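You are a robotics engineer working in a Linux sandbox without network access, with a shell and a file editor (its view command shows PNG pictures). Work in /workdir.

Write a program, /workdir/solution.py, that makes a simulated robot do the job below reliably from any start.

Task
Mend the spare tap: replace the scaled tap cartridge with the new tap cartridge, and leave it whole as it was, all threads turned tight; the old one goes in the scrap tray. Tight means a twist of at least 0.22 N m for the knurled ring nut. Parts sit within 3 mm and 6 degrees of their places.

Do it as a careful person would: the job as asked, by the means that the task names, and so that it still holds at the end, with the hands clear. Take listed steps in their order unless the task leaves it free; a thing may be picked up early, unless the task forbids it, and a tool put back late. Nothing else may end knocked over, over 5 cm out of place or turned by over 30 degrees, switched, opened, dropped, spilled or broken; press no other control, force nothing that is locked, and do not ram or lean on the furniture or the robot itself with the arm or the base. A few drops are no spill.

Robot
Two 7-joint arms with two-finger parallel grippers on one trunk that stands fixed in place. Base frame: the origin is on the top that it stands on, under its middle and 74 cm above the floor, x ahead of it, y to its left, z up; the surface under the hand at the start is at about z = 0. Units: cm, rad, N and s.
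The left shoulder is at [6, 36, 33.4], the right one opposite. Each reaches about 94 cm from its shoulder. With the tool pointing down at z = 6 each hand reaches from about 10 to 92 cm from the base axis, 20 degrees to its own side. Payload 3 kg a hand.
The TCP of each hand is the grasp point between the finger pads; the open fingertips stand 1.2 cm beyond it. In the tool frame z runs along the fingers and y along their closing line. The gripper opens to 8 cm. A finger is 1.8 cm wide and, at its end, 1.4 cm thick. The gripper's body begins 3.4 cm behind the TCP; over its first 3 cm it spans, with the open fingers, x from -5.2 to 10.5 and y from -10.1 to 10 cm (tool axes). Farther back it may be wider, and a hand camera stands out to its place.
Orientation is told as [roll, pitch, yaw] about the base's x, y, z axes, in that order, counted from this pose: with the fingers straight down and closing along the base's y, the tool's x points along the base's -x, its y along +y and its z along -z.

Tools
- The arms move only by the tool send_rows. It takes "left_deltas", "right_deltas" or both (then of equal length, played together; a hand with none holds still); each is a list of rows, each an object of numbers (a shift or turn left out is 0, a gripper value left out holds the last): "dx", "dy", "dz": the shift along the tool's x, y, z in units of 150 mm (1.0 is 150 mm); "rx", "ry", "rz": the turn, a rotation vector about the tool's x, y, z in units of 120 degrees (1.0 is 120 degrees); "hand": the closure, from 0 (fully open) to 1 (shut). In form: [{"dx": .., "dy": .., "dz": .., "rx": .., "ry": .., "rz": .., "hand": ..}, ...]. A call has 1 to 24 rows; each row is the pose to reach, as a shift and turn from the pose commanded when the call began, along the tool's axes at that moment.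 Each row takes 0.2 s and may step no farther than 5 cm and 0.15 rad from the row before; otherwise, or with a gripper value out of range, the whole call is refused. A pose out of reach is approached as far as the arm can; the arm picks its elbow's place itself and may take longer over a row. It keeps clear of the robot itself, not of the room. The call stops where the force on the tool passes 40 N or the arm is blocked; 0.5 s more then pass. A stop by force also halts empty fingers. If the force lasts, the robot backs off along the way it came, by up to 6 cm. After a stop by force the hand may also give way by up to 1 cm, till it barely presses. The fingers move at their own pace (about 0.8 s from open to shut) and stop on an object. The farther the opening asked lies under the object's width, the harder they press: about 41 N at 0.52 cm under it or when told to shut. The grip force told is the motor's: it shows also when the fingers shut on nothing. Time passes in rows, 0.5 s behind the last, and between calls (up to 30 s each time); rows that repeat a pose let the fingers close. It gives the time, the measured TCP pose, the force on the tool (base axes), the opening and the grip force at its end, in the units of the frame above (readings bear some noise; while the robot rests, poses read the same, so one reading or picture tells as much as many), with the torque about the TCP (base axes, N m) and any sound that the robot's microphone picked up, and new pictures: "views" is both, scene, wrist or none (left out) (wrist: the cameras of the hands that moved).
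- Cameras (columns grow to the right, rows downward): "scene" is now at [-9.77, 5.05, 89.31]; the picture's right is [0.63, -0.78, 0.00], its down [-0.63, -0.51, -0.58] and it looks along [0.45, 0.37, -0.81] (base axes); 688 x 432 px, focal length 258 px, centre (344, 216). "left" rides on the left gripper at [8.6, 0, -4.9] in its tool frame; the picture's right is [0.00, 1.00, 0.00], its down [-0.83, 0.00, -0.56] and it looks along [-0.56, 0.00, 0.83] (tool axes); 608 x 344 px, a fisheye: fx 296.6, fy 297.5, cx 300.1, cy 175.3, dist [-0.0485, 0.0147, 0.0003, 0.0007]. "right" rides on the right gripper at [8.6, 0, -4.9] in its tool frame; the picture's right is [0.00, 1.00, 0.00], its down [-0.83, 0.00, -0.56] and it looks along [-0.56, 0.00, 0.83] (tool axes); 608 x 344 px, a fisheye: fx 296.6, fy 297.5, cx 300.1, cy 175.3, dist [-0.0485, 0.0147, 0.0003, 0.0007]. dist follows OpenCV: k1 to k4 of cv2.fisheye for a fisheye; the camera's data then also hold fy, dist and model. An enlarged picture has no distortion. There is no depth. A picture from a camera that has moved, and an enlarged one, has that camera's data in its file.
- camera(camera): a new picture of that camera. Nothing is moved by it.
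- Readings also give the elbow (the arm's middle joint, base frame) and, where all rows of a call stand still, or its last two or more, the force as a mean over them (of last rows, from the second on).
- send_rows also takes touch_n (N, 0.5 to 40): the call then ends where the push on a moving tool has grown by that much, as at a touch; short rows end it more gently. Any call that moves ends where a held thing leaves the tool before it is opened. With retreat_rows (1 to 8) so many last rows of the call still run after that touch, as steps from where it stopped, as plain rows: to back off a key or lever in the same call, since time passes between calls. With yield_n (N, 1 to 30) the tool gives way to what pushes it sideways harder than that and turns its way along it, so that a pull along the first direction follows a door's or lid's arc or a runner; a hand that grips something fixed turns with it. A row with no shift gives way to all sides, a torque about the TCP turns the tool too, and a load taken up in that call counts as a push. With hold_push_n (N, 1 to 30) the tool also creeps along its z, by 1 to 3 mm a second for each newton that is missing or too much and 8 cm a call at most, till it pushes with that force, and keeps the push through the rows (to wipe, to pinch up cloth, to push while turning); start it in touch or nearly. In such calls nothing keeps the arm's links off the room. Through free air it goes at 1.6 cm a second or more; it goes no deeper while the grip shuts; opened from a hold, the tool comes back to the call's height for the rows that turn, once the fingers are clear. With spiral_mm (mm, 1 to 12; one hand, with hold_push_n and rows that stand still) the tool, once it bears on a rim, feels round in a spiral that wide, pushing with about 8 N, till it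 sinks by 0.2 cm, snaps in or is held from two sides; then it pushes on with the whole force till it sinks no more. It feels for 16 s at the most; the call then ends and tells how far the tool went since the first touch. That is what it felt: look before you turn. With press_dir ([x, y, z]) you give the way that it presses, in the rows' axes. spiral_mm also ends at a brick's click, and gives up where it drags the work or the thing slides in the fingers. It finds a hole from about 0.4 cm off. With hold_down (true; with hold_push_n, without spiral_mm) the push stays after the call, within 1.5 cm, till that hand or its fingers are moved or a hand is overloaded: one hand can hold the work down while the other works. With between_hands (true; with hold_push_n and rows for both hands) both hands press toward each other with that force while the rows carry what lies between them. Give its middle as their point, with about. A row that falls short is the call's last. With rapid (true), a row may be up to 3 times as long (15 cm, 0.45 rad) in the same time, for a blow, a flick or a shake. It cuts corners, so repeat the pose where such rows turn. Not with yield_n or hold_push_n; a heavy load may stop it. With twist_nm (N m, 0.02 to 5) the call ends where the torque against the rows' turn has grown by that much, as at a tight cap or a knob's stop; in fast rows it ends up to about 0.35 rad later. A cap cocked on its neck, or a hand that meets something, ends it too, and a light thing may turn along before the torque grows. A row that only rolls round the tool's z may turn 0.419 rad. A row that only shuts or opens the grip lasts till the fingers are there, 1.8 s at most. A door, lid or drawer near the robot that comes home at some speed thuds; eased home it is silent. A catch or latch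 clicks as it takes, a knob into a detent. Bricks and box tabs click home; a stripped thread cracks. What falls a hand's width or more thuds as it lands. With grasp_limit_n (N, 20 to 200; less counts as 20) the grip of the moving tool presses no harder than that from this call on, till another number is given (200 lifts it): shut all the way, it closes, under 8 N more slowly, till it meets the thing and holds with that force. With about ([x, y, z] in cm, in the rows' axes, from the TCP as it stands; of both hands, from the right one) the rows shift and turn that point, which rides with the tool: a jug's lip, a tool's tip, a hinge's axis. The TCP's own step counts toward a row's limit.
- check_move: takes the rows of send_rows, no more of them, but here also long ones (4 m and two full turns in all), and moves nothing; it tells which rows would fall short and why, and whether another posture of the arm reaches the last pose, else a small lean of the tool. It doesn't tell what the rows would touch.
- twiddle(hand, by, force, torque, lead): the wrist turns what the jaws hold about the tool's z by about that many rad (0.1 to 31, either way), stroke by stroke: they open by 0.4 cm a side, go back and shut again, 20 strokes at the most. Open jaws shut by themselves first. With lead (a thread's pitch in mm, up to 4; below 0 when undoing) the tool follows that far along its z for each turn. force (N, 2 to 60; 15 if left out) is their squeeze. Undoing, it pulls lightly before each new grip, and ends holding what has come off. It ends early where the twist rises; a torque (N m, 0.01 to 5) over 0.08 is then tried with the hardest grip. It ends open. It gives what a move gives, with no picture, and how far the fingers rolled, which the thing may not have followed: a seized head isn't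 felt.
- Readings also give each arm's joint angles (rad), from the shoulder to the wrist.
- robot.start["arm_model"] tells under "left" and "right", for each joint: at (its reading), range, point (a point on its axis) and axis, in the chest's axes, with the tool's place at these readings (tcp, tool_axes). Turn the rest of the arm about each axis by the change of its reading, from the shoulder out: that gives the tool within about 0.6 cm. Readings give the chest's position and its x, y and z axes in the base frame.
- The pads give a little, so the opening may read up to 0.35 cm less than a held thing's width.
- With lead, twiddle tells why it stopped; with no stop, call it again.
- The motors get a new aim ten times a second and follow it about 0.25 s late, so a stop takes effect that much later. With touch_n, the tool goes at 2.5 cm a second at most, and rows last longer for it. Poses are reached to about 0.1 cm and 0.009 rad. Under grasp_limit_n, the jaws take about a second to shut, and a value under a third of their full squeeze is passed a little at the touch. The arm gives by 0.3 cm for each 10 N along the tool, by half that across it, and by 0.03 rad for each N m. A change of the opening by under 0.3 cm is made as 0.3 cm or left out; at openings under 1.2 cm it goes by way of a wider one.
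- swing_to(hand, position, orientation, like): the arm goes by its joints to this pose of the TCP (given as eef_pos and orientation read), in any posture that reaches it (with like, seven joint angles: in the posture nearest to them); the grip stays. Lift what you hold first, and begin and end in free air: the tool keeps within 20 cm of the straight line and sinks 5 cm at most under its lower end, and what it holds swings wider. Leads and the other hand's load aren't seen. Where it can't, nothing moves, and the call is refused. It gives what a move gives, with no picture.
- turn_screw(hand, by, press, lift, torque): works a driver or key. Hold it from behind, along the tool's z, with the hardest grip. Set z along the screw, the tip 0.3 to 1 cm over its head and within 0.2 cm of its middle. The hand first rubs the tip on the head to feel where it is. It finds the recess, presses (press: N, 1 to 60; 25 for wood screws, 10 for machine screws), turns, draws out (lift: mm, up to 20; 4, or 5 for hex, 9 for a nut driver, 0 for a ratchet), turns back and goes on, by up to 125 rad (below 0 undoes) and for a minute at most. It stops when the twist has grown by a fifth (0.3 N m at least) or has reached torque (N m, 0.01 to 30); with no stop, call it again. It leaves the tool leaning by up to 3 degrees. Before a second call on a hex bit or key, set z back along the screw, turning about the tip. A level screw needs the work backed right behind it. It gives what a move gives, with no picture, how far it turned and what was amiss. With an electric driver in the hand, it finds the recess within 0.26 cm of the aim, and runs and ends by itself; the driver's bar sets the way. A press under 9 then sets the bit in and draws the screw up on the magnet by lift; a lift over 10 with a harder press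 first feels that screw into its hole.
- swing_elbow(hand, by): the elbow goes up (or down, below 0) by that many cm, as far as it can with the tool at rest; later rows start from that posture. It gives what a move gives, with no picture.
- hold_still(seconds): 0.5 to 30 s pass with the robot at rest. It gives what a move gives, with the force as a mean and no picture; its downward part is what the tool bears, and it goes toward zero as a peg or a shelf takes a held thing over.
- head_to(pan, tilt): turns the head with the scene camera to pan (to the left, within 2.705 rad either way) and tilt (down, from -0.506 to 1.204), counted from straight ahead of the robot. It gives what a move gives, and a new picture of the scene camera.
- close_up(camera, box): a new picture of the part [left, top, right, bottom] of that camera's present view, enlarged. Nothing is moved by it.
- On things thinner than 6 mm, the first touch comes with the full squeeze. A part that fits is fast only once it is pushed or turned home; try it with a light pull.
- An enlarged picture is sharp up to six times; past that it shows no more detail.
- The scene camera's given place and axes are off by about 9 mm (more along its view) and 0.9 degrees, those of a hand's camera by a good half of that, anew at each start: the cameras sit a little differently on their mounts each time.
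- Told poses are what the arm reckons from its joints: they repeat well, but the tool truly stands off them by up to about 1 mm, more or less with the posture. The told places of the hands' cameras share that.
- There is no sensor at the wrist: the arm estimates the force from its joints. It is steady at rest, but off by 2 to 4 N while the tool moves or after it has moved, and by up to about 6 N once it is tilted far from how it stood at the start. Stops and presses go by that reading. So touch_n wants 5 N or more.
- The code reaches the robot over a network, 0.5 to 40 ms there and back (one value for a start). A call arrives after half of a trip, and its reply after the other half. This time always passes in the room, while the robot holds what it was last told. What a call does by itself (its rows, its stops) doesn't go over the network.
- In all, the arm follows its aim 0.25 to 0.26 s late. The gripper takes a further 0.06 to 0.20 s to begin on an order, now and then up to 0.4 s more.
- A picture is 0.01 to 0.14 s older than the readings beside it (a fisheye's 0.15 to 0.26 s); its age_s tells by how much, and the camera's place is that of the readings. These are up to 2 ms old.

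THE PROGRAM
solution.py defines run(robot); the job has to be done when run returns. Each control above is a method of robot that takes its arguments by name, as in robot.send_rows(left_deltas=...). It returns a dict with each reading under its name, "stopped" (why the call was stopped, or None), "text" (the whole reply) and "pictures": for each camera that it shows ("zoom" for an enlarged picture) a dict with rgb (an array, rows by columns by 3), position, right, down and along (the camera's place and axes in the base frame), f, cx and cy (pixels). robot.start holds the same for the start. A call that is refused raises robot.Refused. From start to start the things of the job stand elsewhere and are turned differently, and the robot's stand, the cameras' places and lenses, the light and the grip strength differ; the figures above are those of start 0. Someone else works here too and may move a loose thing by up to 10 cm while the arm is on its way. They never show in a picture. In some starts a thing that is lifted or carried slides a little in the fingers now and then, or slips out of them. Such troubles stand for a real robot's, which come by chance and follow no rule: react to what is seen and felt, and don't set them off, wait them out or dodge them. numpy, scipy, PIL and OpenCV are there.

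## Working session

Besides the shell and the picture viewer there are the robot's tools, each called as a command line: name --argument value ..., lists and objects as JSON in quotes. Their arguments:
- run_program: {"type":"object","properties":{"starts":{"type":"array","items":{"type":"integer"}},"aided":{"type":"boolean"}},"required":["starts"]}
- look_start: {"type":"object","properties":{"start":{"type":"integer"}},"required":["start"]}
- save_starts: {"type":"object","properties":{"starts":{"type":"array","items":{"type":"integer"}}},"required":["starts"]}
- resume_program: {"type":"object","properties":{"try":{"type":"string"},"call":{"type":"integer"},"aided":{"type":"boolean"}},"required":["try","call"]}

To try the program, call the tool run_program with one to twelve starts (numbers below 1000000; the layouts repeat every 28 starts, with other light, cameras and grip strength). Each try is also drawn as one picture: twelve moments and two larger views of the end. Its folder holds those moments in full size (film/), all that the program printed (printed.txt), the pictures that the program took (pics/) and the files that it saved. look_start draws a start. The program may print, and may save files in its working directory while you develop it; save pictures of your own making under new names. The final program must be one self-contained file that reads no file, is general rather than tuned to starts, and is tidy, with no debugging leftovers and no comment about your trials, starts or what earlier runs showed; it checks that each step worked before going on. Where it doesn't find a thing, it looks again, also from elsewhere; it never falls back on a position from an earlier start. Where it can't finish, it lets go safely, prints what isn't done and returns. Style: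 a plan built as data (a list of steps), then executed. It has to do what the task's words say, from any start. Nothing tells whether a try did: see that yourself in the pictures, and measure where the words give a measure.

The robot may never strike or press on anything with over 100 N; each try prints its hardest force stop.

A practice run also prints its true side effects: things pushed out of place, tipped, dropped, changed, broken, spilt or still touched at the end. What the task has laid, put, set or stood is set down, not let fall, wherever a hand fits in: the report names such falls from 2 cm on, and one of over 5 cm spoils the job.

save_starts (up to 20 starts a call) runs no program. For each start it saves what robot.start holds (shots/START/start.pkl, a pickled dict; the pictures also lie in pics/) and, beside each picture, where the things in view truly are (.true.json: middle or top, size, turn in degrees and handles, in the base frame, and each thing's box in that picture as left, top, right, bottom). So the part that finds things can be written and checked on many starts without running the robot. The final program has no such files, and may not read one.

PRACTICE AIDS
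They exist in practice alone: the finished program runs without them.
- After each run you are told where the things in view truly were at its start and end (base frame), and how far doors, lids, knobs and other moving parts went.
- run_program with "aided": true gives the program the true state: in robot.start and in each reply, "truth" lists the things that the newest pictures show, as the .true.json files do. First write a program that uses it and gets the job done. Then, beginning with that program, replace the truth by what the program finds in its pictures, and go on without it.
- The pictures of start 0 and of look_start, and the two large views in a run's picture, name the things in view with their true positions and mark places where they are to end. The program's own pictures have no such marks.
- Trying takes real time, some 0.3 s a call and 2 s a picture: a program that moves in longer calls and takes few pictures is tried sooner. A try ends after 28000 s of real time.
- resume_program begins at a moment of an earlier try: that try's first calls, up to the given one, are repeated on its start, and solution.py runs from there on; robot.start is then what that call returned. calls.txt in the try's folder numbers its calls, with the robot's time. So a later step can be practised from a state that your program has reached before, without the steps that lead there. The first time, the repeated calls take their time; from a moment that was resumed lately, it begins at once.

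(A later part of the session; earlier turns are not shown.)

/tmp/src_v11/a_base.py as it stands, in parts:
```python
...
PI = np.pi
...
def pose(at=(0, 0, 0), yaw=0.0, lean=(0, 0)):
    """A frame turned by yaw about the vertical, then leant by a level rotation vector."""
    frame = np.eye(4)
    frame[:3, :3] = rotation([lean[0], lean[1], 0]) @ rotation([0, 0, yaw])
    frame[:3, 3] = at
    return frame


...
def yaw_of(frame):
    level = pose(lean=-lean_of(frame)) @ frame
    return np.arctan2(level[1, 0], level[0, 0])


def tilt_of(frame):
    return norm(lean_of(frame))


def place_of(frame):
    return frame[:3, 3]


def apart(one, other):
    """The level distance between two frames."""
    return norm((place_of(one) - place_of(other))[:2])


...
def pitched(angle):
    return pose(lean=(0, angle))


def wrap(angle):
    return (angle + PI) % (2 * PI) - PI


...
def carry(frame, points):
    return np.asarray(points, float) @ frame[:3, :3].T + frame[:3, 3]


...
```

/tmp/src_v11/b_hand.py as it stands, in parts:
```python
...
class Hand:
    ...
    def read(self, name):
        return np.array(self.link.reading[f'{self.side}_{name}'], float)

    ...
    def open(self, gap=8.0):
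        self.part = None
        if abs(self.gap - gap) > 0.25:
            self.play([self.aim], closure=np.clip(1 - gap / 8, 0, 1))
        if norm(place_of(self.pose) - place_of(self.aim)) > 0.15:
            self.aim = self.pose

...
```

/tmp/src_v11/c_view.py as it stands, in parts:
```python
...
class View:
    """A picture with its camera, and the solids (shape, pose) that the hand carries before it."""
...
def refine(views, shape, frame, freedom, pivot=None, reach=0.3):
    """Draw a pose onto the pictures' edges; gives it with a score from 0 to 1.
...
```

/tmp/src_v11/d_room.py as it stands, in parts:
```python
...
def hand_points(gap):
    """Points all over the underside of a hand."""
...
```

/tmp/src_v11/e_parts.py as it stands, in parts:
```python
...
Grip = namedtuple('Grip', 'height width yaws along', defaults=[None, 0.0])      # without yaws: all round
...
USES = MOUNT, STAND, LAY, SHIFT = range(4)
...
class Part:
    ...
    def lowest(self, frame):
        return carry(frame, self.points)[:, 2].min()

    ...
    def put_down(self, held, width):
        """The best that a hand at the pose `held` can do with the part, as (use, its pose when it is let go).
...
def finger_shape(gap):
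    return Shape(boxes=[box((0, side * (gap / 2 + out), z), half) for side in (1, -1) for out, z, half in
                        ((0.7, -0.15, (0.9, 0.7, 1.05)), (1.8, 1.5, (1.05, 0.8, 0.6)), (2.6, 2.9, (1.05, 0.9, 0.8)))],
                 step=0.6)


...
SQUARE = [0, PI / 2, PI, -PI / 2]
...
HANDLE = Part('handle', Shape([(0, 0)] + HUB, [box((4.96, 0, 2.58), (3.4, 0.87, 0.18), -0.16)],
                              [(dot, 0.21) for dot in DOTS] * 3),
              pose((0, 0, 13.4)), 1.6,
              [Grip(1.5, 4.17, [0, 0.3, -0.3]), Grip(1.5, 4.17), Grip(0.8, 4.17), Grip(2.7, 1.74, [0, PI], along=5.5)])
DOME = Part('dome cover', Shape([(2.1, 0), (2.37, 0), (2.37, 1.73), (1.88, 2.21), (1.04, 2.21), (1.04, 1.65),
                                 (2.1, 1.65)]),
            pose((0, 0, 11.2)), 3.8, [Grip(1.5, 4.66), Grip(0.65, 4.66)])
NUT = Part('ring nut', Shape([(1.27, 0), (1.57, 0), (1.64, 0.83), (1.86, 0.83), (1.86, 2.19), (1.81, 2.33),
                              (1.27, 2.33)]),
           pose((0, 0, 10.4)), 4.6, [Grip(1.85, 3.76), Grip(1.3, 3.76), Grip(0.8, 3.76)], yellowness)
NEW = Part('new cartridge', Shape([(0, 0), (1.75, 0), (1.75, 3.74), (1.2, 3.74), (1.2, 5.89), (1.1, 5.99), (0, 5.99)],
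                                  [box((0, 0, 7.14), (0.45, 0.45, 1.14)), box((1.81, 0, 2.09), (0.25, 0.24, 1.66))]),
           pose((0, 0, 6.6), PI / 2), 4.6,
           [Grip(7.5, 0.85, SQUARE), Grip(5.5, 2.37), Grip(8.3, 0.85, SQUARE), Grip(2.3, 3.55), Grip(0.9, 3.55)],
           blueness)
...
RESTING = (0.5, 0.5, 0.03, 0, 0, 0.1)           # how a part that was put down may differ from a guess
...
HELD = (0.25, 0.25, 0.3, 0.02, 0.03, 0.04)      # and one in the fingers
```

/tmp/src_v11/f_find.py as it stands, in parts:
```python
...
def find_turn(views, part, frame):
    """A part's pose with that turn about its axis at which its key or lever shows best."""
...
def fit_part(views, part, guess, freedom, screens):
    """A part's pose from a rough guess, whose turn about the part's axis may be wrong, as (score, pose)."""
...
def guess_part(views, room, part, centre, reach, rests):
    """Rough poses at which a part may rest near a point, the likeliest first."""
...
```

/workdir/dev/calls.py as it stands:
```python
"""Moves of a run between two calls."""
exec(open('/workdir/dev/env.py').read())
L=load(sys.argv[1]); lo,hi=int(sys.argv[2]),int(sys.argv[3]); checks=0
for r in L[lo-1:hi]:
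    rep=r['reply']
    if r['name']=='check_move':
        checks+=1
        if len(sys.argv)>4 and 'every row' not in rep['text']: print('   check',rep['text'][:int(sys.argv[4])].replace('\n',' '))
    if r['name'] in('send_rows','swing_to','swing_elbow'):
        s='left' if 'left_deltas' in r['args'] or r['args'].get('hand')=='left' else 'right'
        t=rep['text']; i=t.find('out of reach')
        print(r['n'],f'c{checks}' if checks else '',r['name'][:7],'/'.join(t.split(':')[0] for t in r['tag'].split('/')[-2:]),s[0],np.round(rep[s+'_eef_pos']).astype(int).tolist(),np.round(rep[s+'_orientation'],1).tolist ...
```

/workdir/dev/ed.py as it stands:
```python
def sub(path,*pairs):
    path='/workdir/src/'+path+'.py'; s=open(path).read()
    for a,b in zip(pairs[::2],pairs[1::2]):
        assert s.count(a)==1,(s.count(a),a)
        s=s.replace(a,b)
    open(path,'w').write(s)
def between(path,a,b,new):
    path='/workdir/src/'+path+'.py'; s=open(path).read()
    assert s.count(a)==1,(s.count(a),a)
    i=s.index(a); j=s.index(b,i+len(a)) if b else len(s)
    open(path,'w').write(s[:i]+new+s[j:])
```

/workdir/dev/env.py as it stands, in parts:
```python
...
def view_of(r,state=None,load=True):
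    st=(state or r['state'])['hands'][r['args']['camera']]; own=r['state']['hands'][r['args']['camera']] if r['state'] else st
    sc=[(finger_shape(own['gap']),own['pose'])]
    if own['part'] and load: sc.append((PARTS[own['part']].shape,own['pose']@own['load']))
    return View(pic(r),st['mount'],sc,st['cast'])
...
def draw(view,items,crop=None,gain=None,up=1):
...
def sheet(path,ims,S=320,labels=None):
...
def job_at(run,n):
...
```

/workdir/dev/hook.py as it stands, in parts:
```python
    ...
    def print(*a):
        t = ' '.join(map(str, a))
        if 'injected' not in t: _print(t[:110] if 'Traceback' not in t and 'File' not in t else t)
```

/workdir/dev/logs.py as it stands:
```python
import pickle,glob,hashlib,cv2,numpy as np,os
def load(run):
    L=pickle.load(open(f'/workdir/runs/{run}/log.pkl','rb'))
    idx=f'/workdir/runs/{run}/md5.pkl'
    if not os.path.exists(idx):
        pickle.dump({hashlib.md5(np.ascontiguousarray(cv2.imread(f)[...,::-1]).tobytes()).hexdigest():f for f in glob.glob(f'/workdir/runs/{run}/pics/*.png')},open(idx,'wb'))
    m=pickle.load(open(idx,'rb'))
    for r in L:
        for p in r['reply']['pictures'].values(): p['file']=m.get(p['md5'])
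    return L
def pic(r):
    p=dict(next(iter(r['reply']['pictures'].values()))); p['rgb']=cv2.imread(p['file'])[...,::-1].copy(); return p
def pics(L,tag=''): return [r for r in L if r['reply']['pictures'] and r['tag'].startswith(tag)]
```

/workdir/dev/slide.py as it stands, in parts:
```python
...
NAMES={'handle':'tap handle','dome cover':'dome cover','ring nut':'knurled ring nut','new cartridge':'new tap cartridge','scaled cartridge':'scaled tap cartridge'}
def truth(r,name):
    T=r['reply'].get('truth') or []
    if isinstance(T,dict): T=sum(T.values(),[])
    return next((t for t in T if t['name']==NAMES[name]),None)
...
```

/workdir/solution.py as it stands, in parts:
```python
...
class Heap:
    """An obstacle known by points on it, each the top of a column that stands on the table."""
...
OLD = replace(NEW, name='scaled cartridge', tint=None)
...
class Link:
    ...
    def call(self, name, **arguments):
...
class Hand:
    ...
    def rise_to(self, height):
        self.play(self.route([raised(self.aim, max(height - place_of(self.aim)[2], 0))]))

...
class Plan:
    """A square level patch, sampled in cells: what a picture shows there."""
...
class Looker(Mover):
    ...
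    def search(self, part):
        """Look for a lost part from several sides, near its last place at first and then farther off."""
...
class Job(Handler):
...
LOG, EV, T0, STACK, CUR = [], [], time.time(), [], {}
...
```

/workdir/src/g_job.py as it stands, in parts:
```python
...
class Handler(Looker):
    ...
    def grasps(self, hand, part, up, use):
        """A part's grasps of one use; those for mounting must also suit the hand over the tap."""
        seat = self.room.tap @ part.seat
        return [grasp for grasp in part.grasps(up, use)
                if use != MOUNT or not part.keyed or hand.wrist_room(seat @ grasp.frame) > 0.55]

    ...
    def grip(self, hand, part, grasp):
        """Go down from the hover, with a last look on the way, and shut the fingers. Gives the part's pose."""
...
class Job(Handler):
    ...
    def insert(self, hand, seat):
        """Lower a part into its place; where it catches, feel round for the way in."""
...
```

```bash
cd /workdir && python dev/calls.py 040_start120 191 306 | cut -c1-260
```

```text
197 c6 send_ro approach/travel r [24, 47, 16] [0.0, -0.4, 1.8] e [19, -7, 41] q [1.0, 1.1, 0.6, 1.0, -0.4, 0.8, -0.4]  
206 c6 send_ro approach/travel r [24, 47, 13] [0.0, -0.4, 1.5] e [19, -7, 40] q [1.0, 1.1, 0.6, 1.0, -0.6, 0.7, 0.1]  
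209  send_ro pick/grip r [24, 47, 13] [0.0, -0.4, 1.5] e [19, -7, 40] q [1.0, 1.2, 0.6, 1.0, -0.6, 0.7, 0.1]  
210  send_ro pick/grip r [24, 47, 13] [0.0, -0.4, 1.5] e [19, -7, 40] q [1.0, 1.1, 0.6, 1.1, -0.6, 0.7, 0.1]  
211  send_ro pick/grip r [24, 47, 8] [0.0, -0.4, 1.5] e [19, -6, 37] q [1.0, 1.2, 0.6, 1.0, -0.7, 0.6, 0.1]  
214  send_ro pick/grip r [24, 48, 6] [-0.0, -0.4, 1.5] e [20, -6, 31] q [0.9, 1.5, 1.0, 0.8, -1.2, 0.8, 0.2]  w 7 (row 7: the arm would meet the other arm; short by 0.4 cm and 0.0 rad)
216  send_ro come_free r [24, 47, 14] [-0.0, -0.4, 1.5] e [23, -8, 36] q [0.8, 1.4, 1.1, 1.0, -1.2, 0.9, 0.2]  
221 c3 swing_e approach/travel r [24, 47, 14] [-0.0, -0.4, 1.5] e [20, -7, 40] q [0.9, 1.2, 0.7, 1.0, -0.8, 0.7, 0.1]  w 1
223 c1 send_ro approach/travel r [24, 47, 13] [-0.1, 0.4, -1.9] e [22, -8, 37] q [0.8, 1.3, 1.0, 1.0, -1.1, 0.9, -2.7]  
224  send_ro approach/travel r [24, 47, 13] [0.0, 0.4, -1.6] e [22, -8, 37] q [0.8, 1.3, 1.0, 1.0, -1.1, 0.9, -2.9]  
227  send_ro pick/grip r [24, 47, 13] [0.0, 0.4, -1.6] e [22, -8, 37] q [0.8, 1.3, 1.0, 1.0, -1.1, 0.9, -2.9]  
228  send_ro pick/grip r [24, 47, 8] [0.0, 0.4, -1.6] e [21, -7, 34] q [0.9, 1.4, 0.9, 0.9, -1.1, 0.8, -3.0]  
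231  send_ro pick/grip r [24, 47, 8] [0.0, 0.4, -1.6] e [21, -7, 34] q [0.9, 1.4, 0.9, 0.9, -1.1, 0.8, -2.9]  
232  send_ro pick/grip r [24, 48, 6] [0.0, 0.4, -1.6] e [19, -6, 32] q [0.9, 1.5, 0.9, 0.8, -1.1, 0.8, -3.0]  w 7 (row 7: the arm would meet the other arm; short by 0.5 cm and 0.0 rad)
234  send_ro come_free r [24, 46, 14] [0.0, 0.4, -1.6] e [22, -8, 37] q [0.8, 1.3, 1.0, 1.0, -1.1, 0.9, -2.9]  
253 c17 swing_e approach/travel r [24, 46, 14] [0.0, 0.4, -1.6] e [20, -7, 40] q [0.9, 1.2, 0.7, 1.1, -0.8, 0.7, -3.0]  w 1
255 c1 send_ro approach/travel r [24, 47, 14] [-0.1, -0.4, 1.8] e [19, -7, 41] q [1.0, 1.1, 0.5, 1.1, -0.6, 0.7, -0.2]  
256  send_ro approach/travel r [24, 46, 14] [0.0, -0.4, 1.5] e [19, -7, 41] q [1.0, 1.1, 0.6, 1.1, -0.6, 0.7, 0.1]  
259  send_ro pick/grip r [24, 46, 14] [-0.0, -0.4, 1.5] e [19, -7, 41] q [1.0, 1.1, 0.6, 1.1, -0.6, 0.7, 0.1]  
260  send_ro pick/grip r [24, 46, 8] [-0.0, -0.4, 1.5] e [19, -6, 38] q [1.0, 1.2, 0.5, 1.0, -0.6, 0.6, 0.1]  
263  send_ro pick/grip r [24, 48, 6] [0.0, -0.4, 1.5] e [20, -6, 32] q [0.9, 1.5, 1.0, 0.8, -1.2, 0.8, 0.2]  
264  send_ro pick/grip r [24, 48, 6] [0.0, -0.4, 1.5] e [20, -6, 32] q [0.9, 1.5, 1.0, 0.8, -1.2, 0.8, 0.2]  
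265  send_ro take/pick r [24, 47, 8] [0.0, -0.4, 1.5] e [20, -7, 33] q [0.9, 1.4, 1.0, 0.9, -1.1, 0.8, 0.2]  
272 c4 send_ro set_aside/travel r [25, 44, 11] [-0.0, -0.4, 1.6] e [25, -10, 38] q [0.7, 1.3, 1.0, 1.2, -1.1, 0.8, 0.1]  w 3 (row 3: the arm would meet the robot's body; short by 3.4 cm and 0.105 rad)
275  send_ro come_free r [25, 43, 19] [-0.0, -0.4, 1.6] e [26, -11, 42] q [0.7, 1.2, 1.1, 1.2, -1.1, 0.9, 0.1]  
280 c2 swing_e set_aside/travel r [25, 43, 19] [-0.0, -0.4, 1.6] e [19, -10, 48] q [1.0, 0.9, 0.5, 1.3, -0.4, 0.7, -0.1]  w 1
283 c2 send_ro set_aside/travel r [19, 22, 10] [0.0, -0.4, 2.4] e [23, -19, 56] q [0.5, 0.6, 0.7, 2.2, -0.1, 0.3, -1.1]  
286  send_ro set_aside/set_down r [19, 22, 7] [-0.0, -0.4, 2.4] e [24, -18, 54] q [0.6, 0.7, 0.7, 2.2, -0.1, 0.3, -1.1]  
287  send_ro set_aside/set_down r [19, 22, 6] [-0.0, -0.4, 2.4] e [24, -18, 54] q [0.6, 0.7, 0.7, 2.2, -0.1, 0.3, -1.1] stopped in row 8 (right hand): the force on the tool changed by as much as was a 
288  send_ro set_aside/set_down r [19, 22, 6] [-0.0, -0.4, 2.4] e [24, -18, 54] q [0.6, 0.7, 0.7, 2.2, -0.1, 0.3, -1.1]  
289  send_ro set_aside/set_down r [20, 21, 14] [-0.0, -0.4, 2.4] e [22, -22, 58] q [0.4, 0.5, 0.8, 2.2, -0.0, 0.4, -1.2]  
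293 c1 swing_e approach/travel r [20, 21, 14] [-0.0, -0.4, 2.4] e [17, -20, 60] q [0.7, 0.4, 0.6, 2.2, 0.3, 0.4, -1.4]  w 1
295 c1 send_ro approach/travel r [19, 22, 16] [0.0, -0.0, -3.1] e [15, -18, 59] q [0.9, 0.4, 0.4, 2.0, -0.3, 0.7, -1.6]  
298  send_ro pick/grip r [19, 22, 15] [0.0, -0.0, 3.1] e [15, -18, 59] q [0.9, 0.4, 0.4, 2.0, -0.3, 0.7, -1.6]  
299  send_ro pick/grip r [19, 22, 16] [0.0, -0.0, 3.1] e [15, -18, 59] q [0.9, 0.4, 0.4, 2.0, -0.2, 0.7, -1.6]  
300  send_ro pick/grip r [19, 22, 10] [0.0, -0.0, 3.1] e [16, -16, 57] q [1.0, 0.5, 0.4, 2.0, -0.3, 0.6, -1.6]  
303  send_ro pick/grip r [19, 22, 10] [-0.0, 0.0, 3.1] e [16, -16, 57] q [1.0, 0.5, 0.4, 2.0, -0.3, 0.6, -1.6]  
304  send_ro pick/grip r [19, 22, 8] [-0.0, 0.0, 3.1] e [16, -15, 56] q [1.0, 0.6, 0.3, 2.0, -0.3, 0.6, -1.5]  
305  send_ro pick/grip r [19, 22, 7] [-0.0, 0.0, 3.1] e [16, -15, 56] q [1.0, 0.6, 0.3, 2.0, -0.3, 0.6, -1.5]  
306  send_ro take/pick r [19, 22, 9] [-0.0, 0.0, 3.1] e [16, -15, 57] q [1.0, 0.5, 0.4, 2.0, -0.3, 0.6, -1.6]  
```

```bash
cd /workdir && cat > /tmp/t1.py <<'E'
exec(open('/workdir/dev/env.py').read())
from slide import truth
L=load('040_start121'); ims=[];lab=[]
for r in L[176:216]:
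    if r['name']=='close_up':
        st=r['state']; v=view_of(r); h=st['hands']['right']; t=truth(r,'new cartridge')
        items=[(NEW.shape,h['pose']@h['load'])] if h['part'] else [(NEW.shape,st['loose']['new cartridge'])]
        ims.append(draw(v,items,gain=1.3)); lab.append(f"{r['n']} {r['tag'].split('/')[-1][:12]}")
        print(r['n'],t and (t['centre'],t.get('yaw'),t['tilt']),np.degrees(yaw_of(items[0][1])).round(1),place_of(items[0][1]), place_of(st['tap']))
    elif r['name']=='send_rows' and r['n']>201: print(r['n'],r['reply']['right_eef_pos'],r['reply']['right_contact_force'],(r['reply']['stopped'] or '')[:150])
sheet('/tmp/p.png',ims,260,lab)
E
python /tmp/t1.py
```

```text
180 ([29.7, 37.4, 4.2], 118.0, 0) -148.7 [29.45 37.35 -0.  ] [35.44 25.42  0.  ]
185 ([29.7, 37.4, 4.2], 118.0, 0) 118.7 [29.51 37.28 -0.01] [35.44 25.42  0.  ]
190 ([29.7, 37.4, 4.2], 118.0, 0) 117.7 [29.51 37.29 -0.01] [35.44 25.42  0.  ]
196 ([29.6, 37.4, 6.2], 118.0, 0) 117.7 [29.46 37.25  1.98] [35.44 25.42  0.  ]
200 ([35.4, 25.6, 17.5], 179.0, 1) -179.9 [35.4  25.37 13.27] [35.44 25.42  0.  ]
201 ([35.4, 25.6, 17.5], 179.0, 1) 179.8 [35.34 25.39 13.4 ] [35.44 25.42  0.  ]
202 [35.44, 25.58, 19.02] [-0.6, 0.2, 1.3] 
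203 [35.58, 25.55, 18.98] [-1.5, 2.3, -1.2] 
204 [35.54, 25.58, 18.36] [-2.0, 0.7, 2.3] stopped in row 5 (right hand): the force on the tool changed by as much as was asked; the commanded pose now lies on the row's line, as far along as t
205 [35.29, 25.01, 18.05] [1.0, -8.8, 11.0] 
207 ([35.4, 25.3, 14.9], -180.0, 4) -179.4 [35.32 24.98 10.68] [35.47 25.41  0.  ]
208 [35.32, 25.1, 18.08] [-0.6, 0.2, 0.4] stopped in row 3 (right hand): the force on the tool changed by as much as was asked; the commanded pose now lies on the row's line, as far along as t
209 [35.3, 24.72, 17.89] [-1.0, -3.1, 8.8] 
211 ([35.4, 25.1, 14.8], 179.0, 7) 179.1 [35.5  24.96 10.44] [35.47 25.41  0.  ]
212 [35.31, 24.71, 17.92] [0.2, 2.9, 1.0] stopped in row 3 (right hand): the force on the tool changed by as much as was asked; the commanded pose now lies on the row's line, as far along as t
213 [35.33, 24.39, 17.8] [4.5, 7.6, 5.7] 
215 ([35.4, 25.0, 14.7], -178.0, 10) -177.7 [35.45 24.69 10.59] [35.47 25.41  0.  ]
```

View /tmp/p.png

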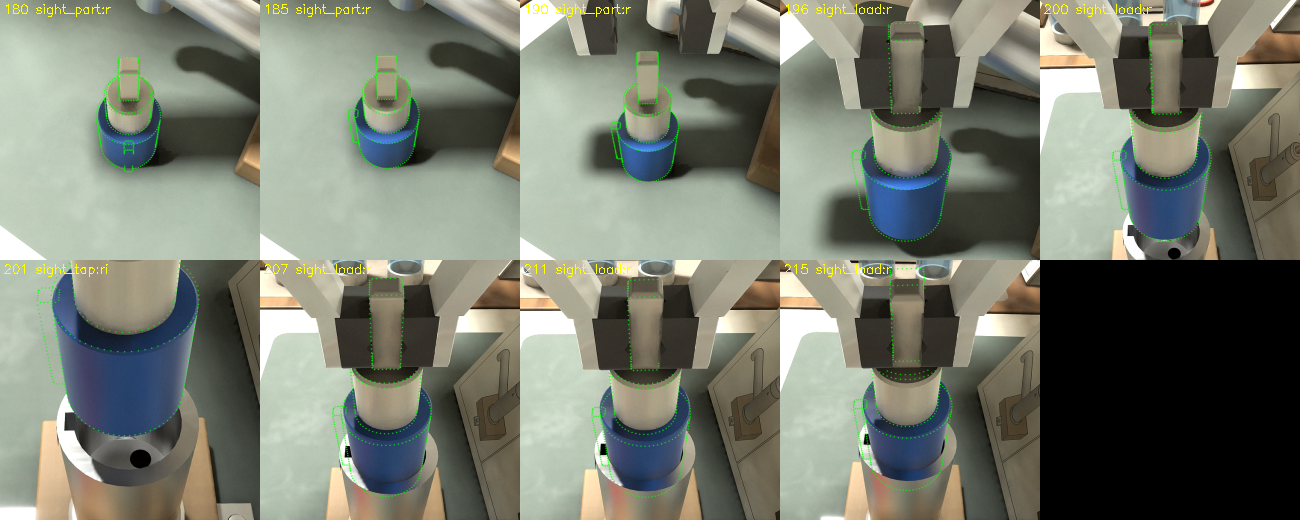

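```bash
cd /workdir && python dev/falls.py 040; cat > /tmp/t1.py <<'E'
exec(open('/workdir/dev/env.py').read())
from slide import truth
L=load('040_start119'); last={}
for r in L[60:490]:
    for nm in ('handle','soap flask'):
        try: t=truth(r,nm)
        except Exception:
            t=next((x for x in r['reply'].get('truth') or [] if x['name']==nm),None); t=t and dict(centre=x['middle'] if False else t.get('middle'),tilt=0,yaw=0)
        if t and r['name'] in('camera','close_up'):
            k=(tuple(t['centre']),t['tilt']) if isinstance(t,dict) else t
            if last.get(nm)!=k: print(r['n'],nm,k,'/'.join(x.split(':')[0] for x in r['tag'].split('/')[-3:])); last[nm]=k
E
cat dev/slide.py | head -14
```

```text
40 119 65 handle set_aside/travel from [35, 26, 17] at [37, 9, 6] tap [35, 26] -> [42, -7, 1] 175 d 17.0
4 runs
import sys,glob,os
exec(open('/workdir/dev/env.py').read())
NAMES={'handle':'tap handle','dome cover':'dome cover','ring nut':'knurled ring nut','new cartridge':'new tap cartridge','scaled cartridge':'scaled tap cartridge'}
def truth(r,name):
    T=r['reply'].get('truth') or []
    if isinstance(T,dict): T=sum(T.values(),[])
    return next((t for t in T if t['name']==NAMES[name]),None)
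if __name__=='__main__':
  for d in sorted(sum([glob.glob(f'/workdir/runs/{p}*') for p in sys.argv[1:]],[])):
    run=os.path.basename(d)
    if not os.path.exists(d+'/log.pkl'): continue
    L=load(run); last={}
    for r in L:
        if not r.get('state'): continue
```

```bash
cd /workdir && cat > /tmp/t1.py <<'E'
exec(open('/workdir/dev/env.py').read())
import slide
slide.NAMES['soap flask']='soap flask'
L=load('040_start119'); last={}
for r in L[55:490]:
    for nm in ('handle','soap flask'):
        t=slide.truth(r,nm)
        if t and r['name'] in('camera','close_up'):
            k=(tuple(t['centre']),t['tilt'],t.get('yaw'))
            if last.get(nm)!=k: print(r['n'],nm,k,'/'.join(x.split(':')[0] for x in r['tag'].split('/')[-3:])); last[nm]=k
E
python /tmp/t1.py 2>&1 | tail -40; python dev/calls.py 040_start119 60 70 | cut -c1-220
```

```text
62 handle ((35.6, 28.9, 17.4), 3, -90.0) take_off/set_aside/sight_load
62 soap flask ((43.5, -11.5, 5.6), 0, -90.0) take_off/set_aside/sight_load
74 handle ((41.8, -7.3, 1.2), 175, 171.0) hold/take/search
74 soap flask ((43.3, -12.4, 5.6), 0, -96.0) hold/take/search
139 handle ((41.8, -7.4, 3.2), 175, 171.0) hold/set_aside/sight_load
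144 handle ((36.2, 12.3, 5.4), 178, -79.0) set_aside/set_down/sight_load
156 handle ((36.3, 12.5, 1.2), 175, -79.0) set_aside/set_down/search
182 handle ((36.3, 12.6, 3.2), 175, -79.0) hold/set_aside/sight_load
198 handle ((13.7, 5.3, 8.3), 92, 75.0) set_aside/set_down/sight_load
208 handle ((8.2, 7.5, 1.2), 175, 82.0) set_aside/set_down/search
235 handle ((8.2, 7.5, 3.2), 175, 81.0) hold/set_aside/sight_load
241 handle ((11.1, 1.3, 8.9), 94, -6.0) set_aside/set_down/sight_load
250 handle ((11.5, -5.3, 1.2), 175, -8.0) set_aside/set_down/search
280 handle ((11.5, -5.4, 3.2), 174, -8.0) hold/set_aside/sight_load
285 handle ((12.9, 16.6, 9.1), 97, 85.0) set_aside/set_down/sight_load
294 handle ((13.0, 16.0, 1.6), 90, 50.0) set_aside/set_down/search
321 handle ((12.9, 16.0, 3.6), 90, 50.0) hold/set_aside/sight_load
327 handle ((38.2, -1.5, 6.3), 91, -106.0) set_aside/set_down/sight_load
336 handle ((38.4, -1.4, 1.6), 90, -108.0) set_aside/set_down/search
362 handle ((38.3, -1.4, 3.6), 90, -107.0) hold/set_aside/sight_load
371 handle ((16.2, 1.3, 7.1), 34, -179.0) set_aside/set_down/sight_load
377 handle ((15.8, -0.8, 1.7), 0, 136.0) set_down/locate/sight_part
405 handle ((14.3, 4.2, 1.6), 5, 139.0) pick/grip/sight_part
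413 handle ((14.1, 4.3, 1.7), 0, 139.0) approach/locate/sight_part
443 handle ((14.1, 4.2, 3.7), 0, 139.0) hold/set_aside/sight_load
448 handle ((9.8, 15.1, 5.7), 6, 60.0) set_aside/set_down/sight_load
454 handle ((9.9, 15.3, 1.7), 0, 61.0) set_down/locate/sight_part
473 handle ((9.9, 15.3, 3.7), 0, 61.0) take_off/set_aside/sight_load
481 handle ((28.0, 31.6, 5.9), 0, -150.0) set_aside/set_down/sight_load
487 handle ((28.0, 31.7, 1.7), 0, -150.0) set_down/locate/sight_part
60  send_ro pick/lift_off r [36, 26, 17] [0.0, 0.0, 1.9] e [21, -16, 55] q [0.8, 0.6, 0.4, 1.6, -0.3, 0.9, -0.6]  
65 c2 send_ro set_aside/travel r [37, 9, 6] [0.0, -0.0, 0.3] e [20, -19, 58] q [0.8, 0.5, 0.1, 2.2, -0.2, 0.4, 0.8] stopped in row 18 (right hand): the held thing left the tool; the commanded pose 
68  send_ro come_free r [37, 9, 6] [0.0, -0.0, 0.3] e [20, -19, 58] q [0.8, 0.5, 0.1, 2.2, -0.2, 0.4, 0.8]  
69  send_ro come_free r [37, 9, 14] [0.0, -0.0, 0.3] e [17, -23, 61] q [0.8, 0.3, 0.2, 2.2, -0.1, 0.6, 0.7]  
```

```bash
cd /workdir && cat > /tmp/t2.py <<'E'
exec(open('/workdir/dev/env.py').read())
import json,glob,os
from slide import truth
def both(view,part,frame,solids):
    mid=carry(frame,part.middle); out=[]
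    for rest in (part.rests[0],part.rests[-1]):
        g=pose((*mid[:2],0))@rest
        out.append(fit_part([view],part,g,RESTING,solids))
    return out
job=job_at('040_start119',600); h=job.right
print('upside down')
for n in (193,197,240,245,284,290,335,368,372,406,411,428,521,526):
    f=f'/workdir/runs/039_start119/pics/{n}_zoom.png'; p=json.load(open(f[:-4]+'.json')); p['rgb']=cv2.imread(f)[...,::-1].copy()
    v=View(p,h.mount,[],load('040_start119')[600]['state']['hands']['right']['cast'] if n==193 else cast); cast=v.cast
    hp=v.told@inv(h.camera); v.screens=[(finger_shape(5.4),hp)]
    c=place_of(hp)*[1,1,0]; job.room.loose={}
    res=[]
    for rest in (NUT.rests[0],NUT.rests[-1]):
        gs=guess_part([v],job.room,NUT,c,2.5,[rest])
        res.append(max((fit_part([v],NUT,g,RESTING,[]) for g in gs),key=score_of))
    again=both(v,NUT,res[0][1],[])
    print(n,[round(s,2) for s,_ in res],place_of(res[0][1])-place_of(res[1][1]),[round(s,2) for s,_ in again])
rows=[]
for run in sorted(os.path.basename(p) for p in glob.glob('/workdir/runs/03[5-8]*')):
    L=load(run)
    for i,r in enumerate(L):
        if r['name']=='close_up' and r['tag'].split('/')[-1].startswith('sight_part'):
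            for part in (NUT,DOME):
                if r['tag'].endswith(part.name):
                    t=truth(r,part.name); st=L[i+1]['state']
                    if t and part.name in st['loose'] and t['tilt']<5 and norm(np.array(t['centre'][:2])-place_of(st['loose'][part.name])[:2])<1:
                        a,b=both(view_of(r),part,st['loose'][part.name],[]); rows.append((part.name,run,r['n'],a[0],b[0]))
for nm in ('ring nut','dome cover'):
    R=[x for x in rows if x[0]==nm]; q=np.array([x[4]/max(x[3],1e-3) for x in R]); print(nm,len(R),np.percentile(q,[0,10,50,90,99,100]))
    print([(x[1],x[2],round(x[3],2),round(x[4],2)) for x in R if x[4]>0.9*x[3]][:10])
E
time python /tmp/t2.py 2>&1 | sed 's/np.float64//g'
```

```text
upside down
193 [(0.25), (0.34)] [ 0.04 -0.07 -2.33] [(0.25), (0.34)]
197 [(0.25), (0.33)] [ 0.05 -0.21 -2.33] [(0.28), (0.32)]
240 [(0.29), (0.36)] [-0.03  0.   -2.33] [(0.29), (0.36)]
245 [(0.27), (0.29)] [-0.06  0.07 -2.33] [(0.26), (0.31)]
284 [(0.24), (0.36)] [-0.02 -0.02 -2.33] [(0.26), (0.38)]
290 [(0.23), (0.33)] [-0.14  0.16 -2.33] [(0.23), (0.32)]
335 [(0.27), (0.35)] [ 0.11 -0.06 -2.33] [(0.28), (0.35)]
368 [(0.26), (0.34)] [ 0.09 -0.08 -2.33] [(0.26), (0.34)]
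372 [(0.25), (0.32)] [ 0.19 -0.21 -2.33] [(0.25), (0.31)]
406 [(0.26), (0.38)] [ 0.12 -0.05 -2.33] [(0.25), (0.37)]
411 [(0.25), (0.34)] [ 0.32 -0.09 -2.33] [(0.24), (0.31)]
428 [(0.28), (0.36)] [ 0.01 -0.03 -2.33] [(0.28), (0.37)]
521 [(0.27), (0.37)] [ 0.02 -0.02 -2.33] [(0.27), (0.37)]
526 [(0.25), (0.32)] [ 0.03 -0.09 -2.32] [(0.25), (0.33)]
ring nut 175 [0.   0.42 0.49 0.56 0.73 0.84]
[]
dome cover 140 [0.13 0.24 0.3  0.36 0.39 0.4 ]
[]
real	0m50.549s
user	0m47.914s
sys	0m1.005s
```

```bash
cd /workdir && ls dev; cat dev/mk.sh; cat dev/hook.py 2>/dev/null | head -120
```

```text
aided1.py
bad.py
cal.py
cal2.py
calls.py
cands.py
cands2.py
cands3.py
cands4.py
cands5.py
cands6.py
cands7.py
chart.py
collect.py
contacts.py
contacts2.py
contacts3.py
e1.py
ed.py
elb.py
env.py
err.py
ev.py
falls.py
feas.py
geo.py
geo2.py
geo3.py
hook.py
keep.py
kin.py
lg.py
lib0.py
lint.py
logs.py
mk.sh
mkset.py
mont.py
pics.py
q3.py
seq.py
show.py
slide.py
t_dots.py
t_drag.py
t_fit.py
t_fit2.py
t_load.py
t_look.py
t_new.py
t_sight.py
t_sp.py
t_spots.py
t_sur.py
t_sur2.py
t_sur3.py
t_tray.py
tr.py
tune.py
vis.py
walls.py
why.py
cd /workdir; cat src/a_base.py src/c_view.py src/d_room.py src/e_parts.py src/b_hand.py src/f_find.py src/g_job.py > solution.py
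[ "$1" = final ] || sed "s/__INJECT__/[$2]/" dev/hook.py >> solution.py
python3 -c "exec(open('solution.py').read())"


# ======== development hooks
import pickle, hashlib, traceback, time, functools
LOG, EV, T0, STACK, CUR = [], [], time.time(), [], {}
np.set_printoptions(precision=2, suppress=True, linewidth=200)
_call = Link.call
def _logged(self, name, **a):
    r = _call(self, name, **a)
    rec = {k: v for k, v in r.items() if k != 'pictures'}
    rec['pictures'] = {k: dict({a_: b for a_, b in p.items() if a_ != 'rgb'}, md5=hashlib.md5(np.ascontiguousarray(p['rgb']).tobytes()).hexdigest()) for k, p in (r.get('pictures') or {}).items()}
    LOG.append(dict(n=len(LOG) + 1, name=name, args=a, tag='/'.join(STACK), reply=rec, real=time.time() - T0, state=_state()))
    return r
Link.call = _logged
def _state():
    j = CUR.get('job')
    if j is None or not hasattr(j, 'room'): return None
    return dict(tap=j.room.tap, tray=j.room.tray, loose={p.name: f for p, f in j.room.loose.items()}, mounted=[p.name for p in j.room.mounted], last={p.name: f for p, f in j.room.last.items()},
                hands={h.side: dict(aim=h.aim, pose=h.pose, gap=h.gap, mount=h.mount, cast=h.cast, part=h.part and h.part.name, load=h.load) for h in j.hands})
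def _wrap(name):
    f = getattr(Job, name)
    @functools.wraps(f)
    def g(self, *a, **k):
        CUR['job'] = self; STACK.append(name + ''.join(':' + (x.name if isinstance(x, Part) else x.side) for x in a if isinstance(x, (Part, Hand)))); n0 = len(LOG); f0 = len(FITS); t = time.process_time(); err = None
        res = None
        try:
            res = f(self, *a, **k); return res
        except Exception as e: err = repr(e); raise
        finally:
            EV.append(dict(name=STACK[-1], path='/'.join(STACK), n0=n0, n=len(LOG), cpu=time.process_time() - t, err=err, state=_state(), clock=self.right.link.reading['clock'], res=res if isinstance(res, (float, bool, np.ndarray)) else None, fits=FITS[f0:])); STACK.pop()
    setattr(Job, name, g)
FITS = []
_refine = refine
def refine(*a, **k):
    r = _refine(*a, **k); FITS.append(round(float(r[1]), 2)); return r
for _n in [n for c in Job.__mro__[:-1] for n, f in vars(c).items() if callable(f) and n not in ('__init__', 'ranked', 'find_way', 'vantages', 'other', 'leeway', 'grasps', 'attempt', 'drags', 'presses', 'slides')]: _wrap(_n)
PLAN = [s._replace(action=getattr(Job, s.action.__name__)) for s in PLAN]
_run = run
def run(robot):
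    try: _run(robot)
    except Exception: print(traceback.format_exc()[-600:])
    print('real', round(time.time() - T0))
    pickle.dump(LOG, open('log.pkl', 'wb')); pickle.dump(EV, open('ev.pkl', 'wb'))
    j = CUR['job']; pickle.dump(dict(bare=j.room.bare, pts=j.room.clutter[0].tree.data if j.room.clutter else None), open('room.pkl', 'wb'))

# ---- injected drops
INJECT = __INJECT__
NAMES={'handle':'tap handle','dome cover':'dome cover','ring nut':'knurled ring nut','new cartridge':'new tap cartridge','scaled cartridge':'scaled tap cartridge'}
def _truth(part):
    for r in LOG[::-1]:
        T = r['reply'].get('truth') or []
        if isinstance(T, dict): T = sum(T.values(), [])
        for t in T:
            if t['name'] == NAMES[part.name]: return f"{t['centre']} t{t['tilt']}"
_travel = Job.travel
def _inject(self, hand, goal):
    if 'rng' not in CUR:
        CUR['rng'] = np.random.default_rng(int(hashlib.md5(np.ascontiguousarray(self.right.lens['rgb']).tobytes()).hexdigest()[:8], 16)); CUR['done'] = set()
    key = STACK[0] if STACK else ''
    if hand.part and key not in CUR['done'] and 'let_go' not in '/'.join(STACK):
        CUR['done'].add(key); rng = CUR['rng']; modes = [m for m in INJECT if m != 'drag']; mode = modes[rng.integers(len(modes))]
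        part = hand.part; way = self.find_way(hand, goal); g = None
        if mode == 'tilt':
            spot = self.table_spot(hand, self.right); g = raised(spot @ inv(hand.load), 9); _travel(self, hand, g)
            for a in (1.5, 1.3, 1.1, 0.9, 0.7):
                t = g @ pitched(a)
                if hand.reaches(t) and clearance(self.room.obstacles(), carry(t, hand.points())) > 1: hand.move(t); break
        else:
            poses = hand.route(way, 2.0); hand.play(poses[:max(1, int(rng.uniform(0.1, 1) * len(poses)))][::1])
        hand.part = None; hand.open(min(hand.gap + 1.5, 8)); hand.shut(); self.link.call('hold_still', seconds=1.0)
        print('INJ', mode, part.name[:6], len(LOG), '->', _truth(part))
        hand.part = part; CUR['fresh'] = True
        raise Setback('injected')
    return _travel(self, hand, goal)
_take, _drag = Job.take, Job.drag_free
def _dragged(self, part):
    before = _truth(part); n = len(LOG); _drag(self, part)
    rows = [r for r in LOG[n:] if 'hold_push_n' in r['args']]
    d = [np.round(15 * np.linalg.norm([list(r['args'].values())[0][-1][k] for k in ('dx', 'dy', 'dz')]), 1) for r in rows]
    print('DRAG', part.name[:6], n, before, '->', _truth(part), d)
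def _forced(self, part, choices):
    if CUR.pop('fresh', None) and 'drag' in INJECT:
        self.search(part); self.inspect(part); self.drag_free(part)
    return _take(self, part, choices)
Job.drag_free = _dragged
if INJECT:
    Job.travel = _inject; Job.take = _forced
    PLAN = PLAN[:1] + [Step('new', Job.take_off, [NEW])] + [s._replace(title=s.parts[0].name[:6]) for s in PLAN[1:5]]
    _attempt = Job.attempt
    def _tolerant(self, step):
        try: _attempt(self, step)
        except Failure as f:
            print('FAILED', step.title, f, len(LOG))
            if not step.parts or step.parts[0] in self.room.mounted: raise
            with suppress(Setback): self.come_free(True)
    Job.attempt = _tolerant
    _print = print
    def print(*a):
        t = ' '.join(map(str, a))
        if 'injected' not in t: _print(t[:110] if 'Traceback' not in t and 'File' not in t else t)
```

```bash
cd /workdir && cat > /tmp/t3.py <<'E'
exec(open('/workdir/dev/env.py').read())
import json,glob,os
from slide import truth
rows=[]
for run in sorted(os.path.basename(p) for p in glob.glob('/workdir/runs/03[1-8]*')+glob.glob('/workdir/runs/040*')):
    if not os.path.exists(f'/workdir/runs/{run}/log.pkl'): continue
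    L=load(run)
    for i,r in enumerate(L[:-1]):
        if r['name']=='close_up' and r['tag'].split('/')[-1].startswith('sight_load'):
            side=r['args']['camera']; h=L[i+1]['state']['hands'][side]
            if h['part']=='new cartridge':
                t=truth(r,'new cartridge'); f=h['pose']@h['load']
                if not t or t['tilt']>8: continue
                v=view_of(r,load=False); err=wrap(np.radians(t['yaw']-90)-yaw_of(f))
                sc=[refine([v],NEW.shape,f@pose(yaw=a),HELD,h['pose'])[1] for a in SQUARE]
                g=find_turn([v],NEW,f); e2=wrap(np.radians(t['yaw']-90)-yaw_of(g))
                rows.append((run,r['n'],round(float(np.degrees(err))),round(float(np.degrees(e2))),round(float(np.degrees(yaw_of(h['load'])))),np.round(sc,3),'mount' in r['tag'].split('/')[-2]))
print(len(rows))
pickle.dump(rows,open('/tmp/rows.pkl','wb'))
print('wrong before',[x for x in rows if abs(x[2])>20])
print('find_turn wrong',[x[:5] for x in rows if abs(x[3])>30])
ok=[x for x in rows if abs(x[2])<=20]; m=np.array([x[5][0]-x[5][1:].max() for x in ok]); print(np.percentile(m,[0,1,10,50,90]).round(3))
for a in (0,90,180,-90):
    k=[mm for mm,x in zip(m,ok) if abs(wrap(np.radians(x[4]-a)))<0.5]; print(a,len(k),k and np.percentile(k,[0,10,50]).round(3).tolist())
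E
time python /tmp/t3.py 2>&1 | sed 's/np.float64//g'
```

```text
292
wrong before [('031_start67', 190, -179, -179, -137, array([0.41, 0.46, 0.45, 0.37]), False), ('031_start67', 195, -179, -20, -136, array([0.03, 0.04, 0.04, 0.04]), False), ('034_start24', 322, 179, -43, 142, array([0.03, 0.03, 0.03, 0.04]), False), ('034_start64', 320, -84, -38, 47, array([0.03, 0.03, 0.03, 0.03]), False), ('036_start93', 196, -90, 2, 90, array([0.5 , 0.47, 0.5 , 0.58]), True), ('036_start93', 200, -90, -3, 90, array([0.51, 0.47, 0.51, 0.58]), True), ('036_start93', 206, -90, 2, 90, array([0.39, 0.36, 0.39, 0.45]), False), ('036_start93', 210, -91, -4, 90, array([0.4 , 0.37, 0.39, 0.45]), False), ('036_start93', 214, -90, -3, 90, array([0.4 , 0.36, 0.4 , 0.45]), False), ('036_start93', 219, -90, -3, 90, array([0.45, 0.43, 0.46, 0.54]), False), ('036_start93', 224, -90, -39, 90, array([0.13, 0.13, 0.13, 0.14]), False), ('040_start121', 196, -90, -3, 91, array([0.48, 0.45, 0.48, 0.55]), True), ('040_start121', 200, -91, 1, 91, array([0.47, 0.44, 0.47, 0.54]), True), ('040_start121', 207, -90, -4, 90, array([0.35, 0.34, 0.38, 0.43]), False), ('040_start121', 211, -90, -3, 90, array([0.33, 0.3 , 0.33, 0.37]), False), ('040_start121', 225, -90, 69, 91, array([0.06, 0.06, 0.07, 0.06]), False)]
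find_turn wrong [('031_start56', 202, 0, 66, 0), ('031_start57', 194, -1, 137, 0), ('031_start57', 199, -1, 106, 0), ('031_start57', 353, 0, -46, 90), ('031_start57', 364, 0, 92, 90), ('031_start58', 200, 0, 133, -159), ('031_start60', 254, 1, -154, -91), ('031_start62', 205, 0, 66, 0), ('031_start62', 225, 0, -88, 0), ('031_start63', 199, 1, 83, -1), ('031_start63', 204, 1, -61, -1), ('031_start67', 190, -179, -179, -137), ('032_start62', 206, 1, 155, 90), ('032_start70', 240, 1, -180, 180), ('032_start72', 189, -1, 116, -22), ('032_start72', 195, -1, -84, -22), ('032_start74', 194, 1, 155, 90), ('034_start24', 95, 1, 88, 94), ('034_start24', 322, 179, -43, 142), ('034_start24', 353, 1, 62, 0), ('034_start26', 240, 0, 118, 180), ('034_start64', 320, -84, -38, 47), ('034_start64', 357, 0, 118, 180), ('034_start73', 81, 0, -47, 90), ('035_start101', 218, 0, 118, 180), ('035_start78', 248, -1, -110, -89), ('035_start79', 211, 0, -150, -167), ('035_start80', 229, 1, 129, 165), ('035_start81', 210, 0, 159, 90), ('035_start83', 199, 0, 112, 180), ('035_start86', 379, 0, 113, 179), ('036_start88', 435, 0, -155, -90), ('036_start88', 467, -1, -32, -89), ('036_start88', 500, 0, -150, -90), ('036_start90', 205, -1, 158, 90), ('036_start91', 200, 0, 118, -180), ('036_start93', 224, -90, -39, 90), ('036_start95', 202, 0, -139, 155), ('036_start99', 218, 0, -139, -90), ('037_start100', 196, 0, 61, 0), ('037_start106', 243, 0, -98, -90), ('037_start107', 215, 1, -92, 1), ('037_start107', 223, 0, -87, 1), ('037_start108', 227, 0, -124, 180), ('037_start56', 205, 0, -93, 0), ('037_start88', 202, 0, -155, -90), ('038_start100', 200, 0, 61, 0), ('038_start107', 222, 1, 103, 0), ('038_start109', 248, 1, 155, 89), ('038_start110', 195, -1, -88, 0), ('038_start111', 197, 0, -82, -148), ('038_start111',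 226, 0, 92, -90), ('038_start111', 231, 0, -150, -90), ('038_start112', 252, -1, 65, 0), ('038_start114', 211, -1, 178, -45), ('038_start116', 207, 0, -155, -90), ('038_start118', 235, 0, -62, 1), ('038_start118', 257, 0, 92, 0), ('040_start119', 616, 0, -62, 0), ('040_start120', 285, 0, 133, 135), ('040_start121', 225, -90, 69, 91)]
[-0.05 -0.04 -0.02  0.    0.07]
0 77 [-0.014, 0.005, 0.065]
90 73 [-0.041, -0.025, -0.004]
180 69 [-0.036, -0.017, -0.002]
-90 48 [-0.047, -0.02, -0.007]
real	2m50.440s
user	2m47.819s
sys	0m1.272s
```

```bash
cd /workdir && python - <<'E'
import sys; sys.path.insert(0,'dev')
from ed import sub
sub('e_parts', """    tint: object = None     # a measure of its colour
""", """    tint: object = None     # a measure of its colour
    overturn: float = 0.1   # how far past lying on its side it may be let go, and still fall on that side
""", "for tilt in (0, -0.15, -0.3, 0.05, 0.1)])", "for tilt in (0, -0.15, -0.3, self.overturn)])",
"Grip(0.8, 3.76)], yellowness)", "Grip(0.8, 3.76)], yellowness, 0.3)")
sub('g_job', """        guesses = [known] + guess_part(views, room, part, middle, 2.5, [rest])
        return""", """        guesses = [known] + guess_part(views, room, part, middle, 2.5, [rest])
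        if not part.keyed:      # a ring looks much the same from either end
            guesses += [guess @ pose(2 * part.middle) @ pitched(PI) for guess in guesses[:2]]
        return""",
"if seen is None or apart(seen, frame) > 1.0:", "if seen is None or norm(place_of(seen) - place_of(frame)) > 1.0:",
"""        others = [(each, use) for use in USES[1:] for each in self.hands if (each, use) not in wanted]
""", """        helpers = self.hands[::-1] if self.setbacks % 3 == 2 else self.hands
        others = [(each, use) for use in USES[1:] for each in helpers if (each, use) not in wanted]
""")
E
cat > /tmp/t1.py <<'E'
exec(open('/workdir/dev/env.py').read())
import collections
job=job_at('040_start119',150); room=job.room
for part in (NUT,DOME,HANDLE):
    frame=pose((22,2,0))@part.rests[-1]
    c=collections.Counter()
    for g in part.grasps(frame[2,:3],LAY):
        low=carry(frame@g.frame,hand_points(g.grip.width+1.6))[:,2].min()
        if low>0.2:
            rest=part.put_down(g.frame,g.grip.width)[1]
            c[(g.grip.height,round(float(tilt_of(frame@g.frame)),2),round(float(low),1),round(float(tilt_of(rest)),2),round(float(part.lowest(rest)),1),round(float(g.cost),1))]+=1
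    print(part.name,dict(c))
E
python /tmp/t1.py
```

```text
ring nut {(0.8, 0.4, 0.6, 1.87, 0.0, 7.8): 24, (0.8, 0.7, 0.5, 1.87, 0.7, 9.6): 24, (0.8, 0.8, 0.5, 1.87, 0.0, 8.2): 24}
dome cover {(0.65, 0.8, 0.5, 1.67, 1.6, 9.8): 24}
handle {(0.8, 0.9, 0.2, 1.67, 0.7, 9.1): 4, (0.8, 0.9, 0.2, 1.67, 0.7, 9.0): 2, (0.8, 0.6, 0.8, 1.67, 1.2, 9.7): 2, (0.8, 0.7, 0.8, 1.57, 1.4, 9.8): 2, (0.8, 0.8, 0.7, 1.57, 0.3, 7.8): 2, (0.8, 0.9, 0.2, 1.57, 0.0, 7.2): 9, (0.8, 0.6, 0.3, 1.67, 0.0, 6.1): 7, (0.8, 0.6, 0.8, 1.67, 0.0, 7.3): 7, (0.8, 0.7, 0.3, 1.57, 0.2, 6.2): 2, (0.8, 0.7, 0.8, 1.57, 0.0, 7.0): 7, (0.8, 0.8, 0.3, 1.57, 0.0, 5.9): 7, (0.8, 0.8, 0.7, 1.57, 0.0, 7.1): 7, (0.8, 0.7, 0.3, 1.57, 0.0, 5.8): 5, (0.8, 0.6, 0.3, 1.67, 1.6, 9.3): 1, (0.8, 0.8, 0.7, 1.67, 0.9, 9.3): 1}
```

save_starts --starts '[119]'

```text
shots/119: start.pkl, pics/000_scene.true.json, pics/000_right.true.json, pics/000_left.true.json
```

```bash
cd /workdir && python - <<'E'
import sys; sys.path.insert(0,'dev')
from ed import sub
sub('g_job', """        helpers = self.hands[::-1] if self.setbacks % 3 == 2 else self.hands
""", """        helpers = self.hands[::-1] if self.setbacks % 3 == 2 else self.hands        # the left gets its turn too
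""")
E
cat > dev/resume119.py <<'E'

# ---- resume from an upside-down nut
_init = Job.__init__
class _Proxy:
    def __init__(self, robot): self._r = robot; self.start = pickle.load(open('/workdir/shots/119/start.pkl', 'rb'))
    def __getattr__(self, k): return getattr(self._r, k)
def _resumed(self, robot):
    _init(self, _Proxy(robot)); CUR['job'] = self
    self.link.call('hold_still', seconds=0.5)
    S = pickle.load(open('/workdir/dev/state119.pkl', 'rb')); st = S['st']; room = self.room
    room.tap, room.tray = st['tap'], st['tray']; room.mounted = [OLD]; room.loose = {NEW: st['loose']['new cartridge']}
    room.last = {NEW: place_of(room.loose[NEW]), NUT: place_of(self.right.pose), HANDLE: np.array([40, 11., 0]), DOME: np.array([14.5, 6, 0])}
    room.bare = S['bare']; room.plan = Plan(place_of(room.tap), 36, 0.5); room.clutter = [Heap(S['pts'], 0.5)]
    for h in self.hands: h.aim = h.pose
    self.right.mount, self.right.calibrated = st['hands']['right']['mount'], True
    self.right.rise_to(20)
    self.search(HANDLE); self.search(DOME)
Job.__init__ = _resumed
PLAN = PLAN[3:4]
E
python - <<'E'
exec(open('/workdir/dev/env.py').read())
L=load('040_start119'); R=pickle.load(open('/workdir/runs/040_start119/room.pkl','rb'))
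pickle.dump(dict(st=L[55]['state'],**R),open('/workdir/dev/state119.pkl','wb'))
E
sh dev/mk.sh && cat dev/resume119.py >> solution.py; ls shots/119
```

```text
pics
start.pkl
```

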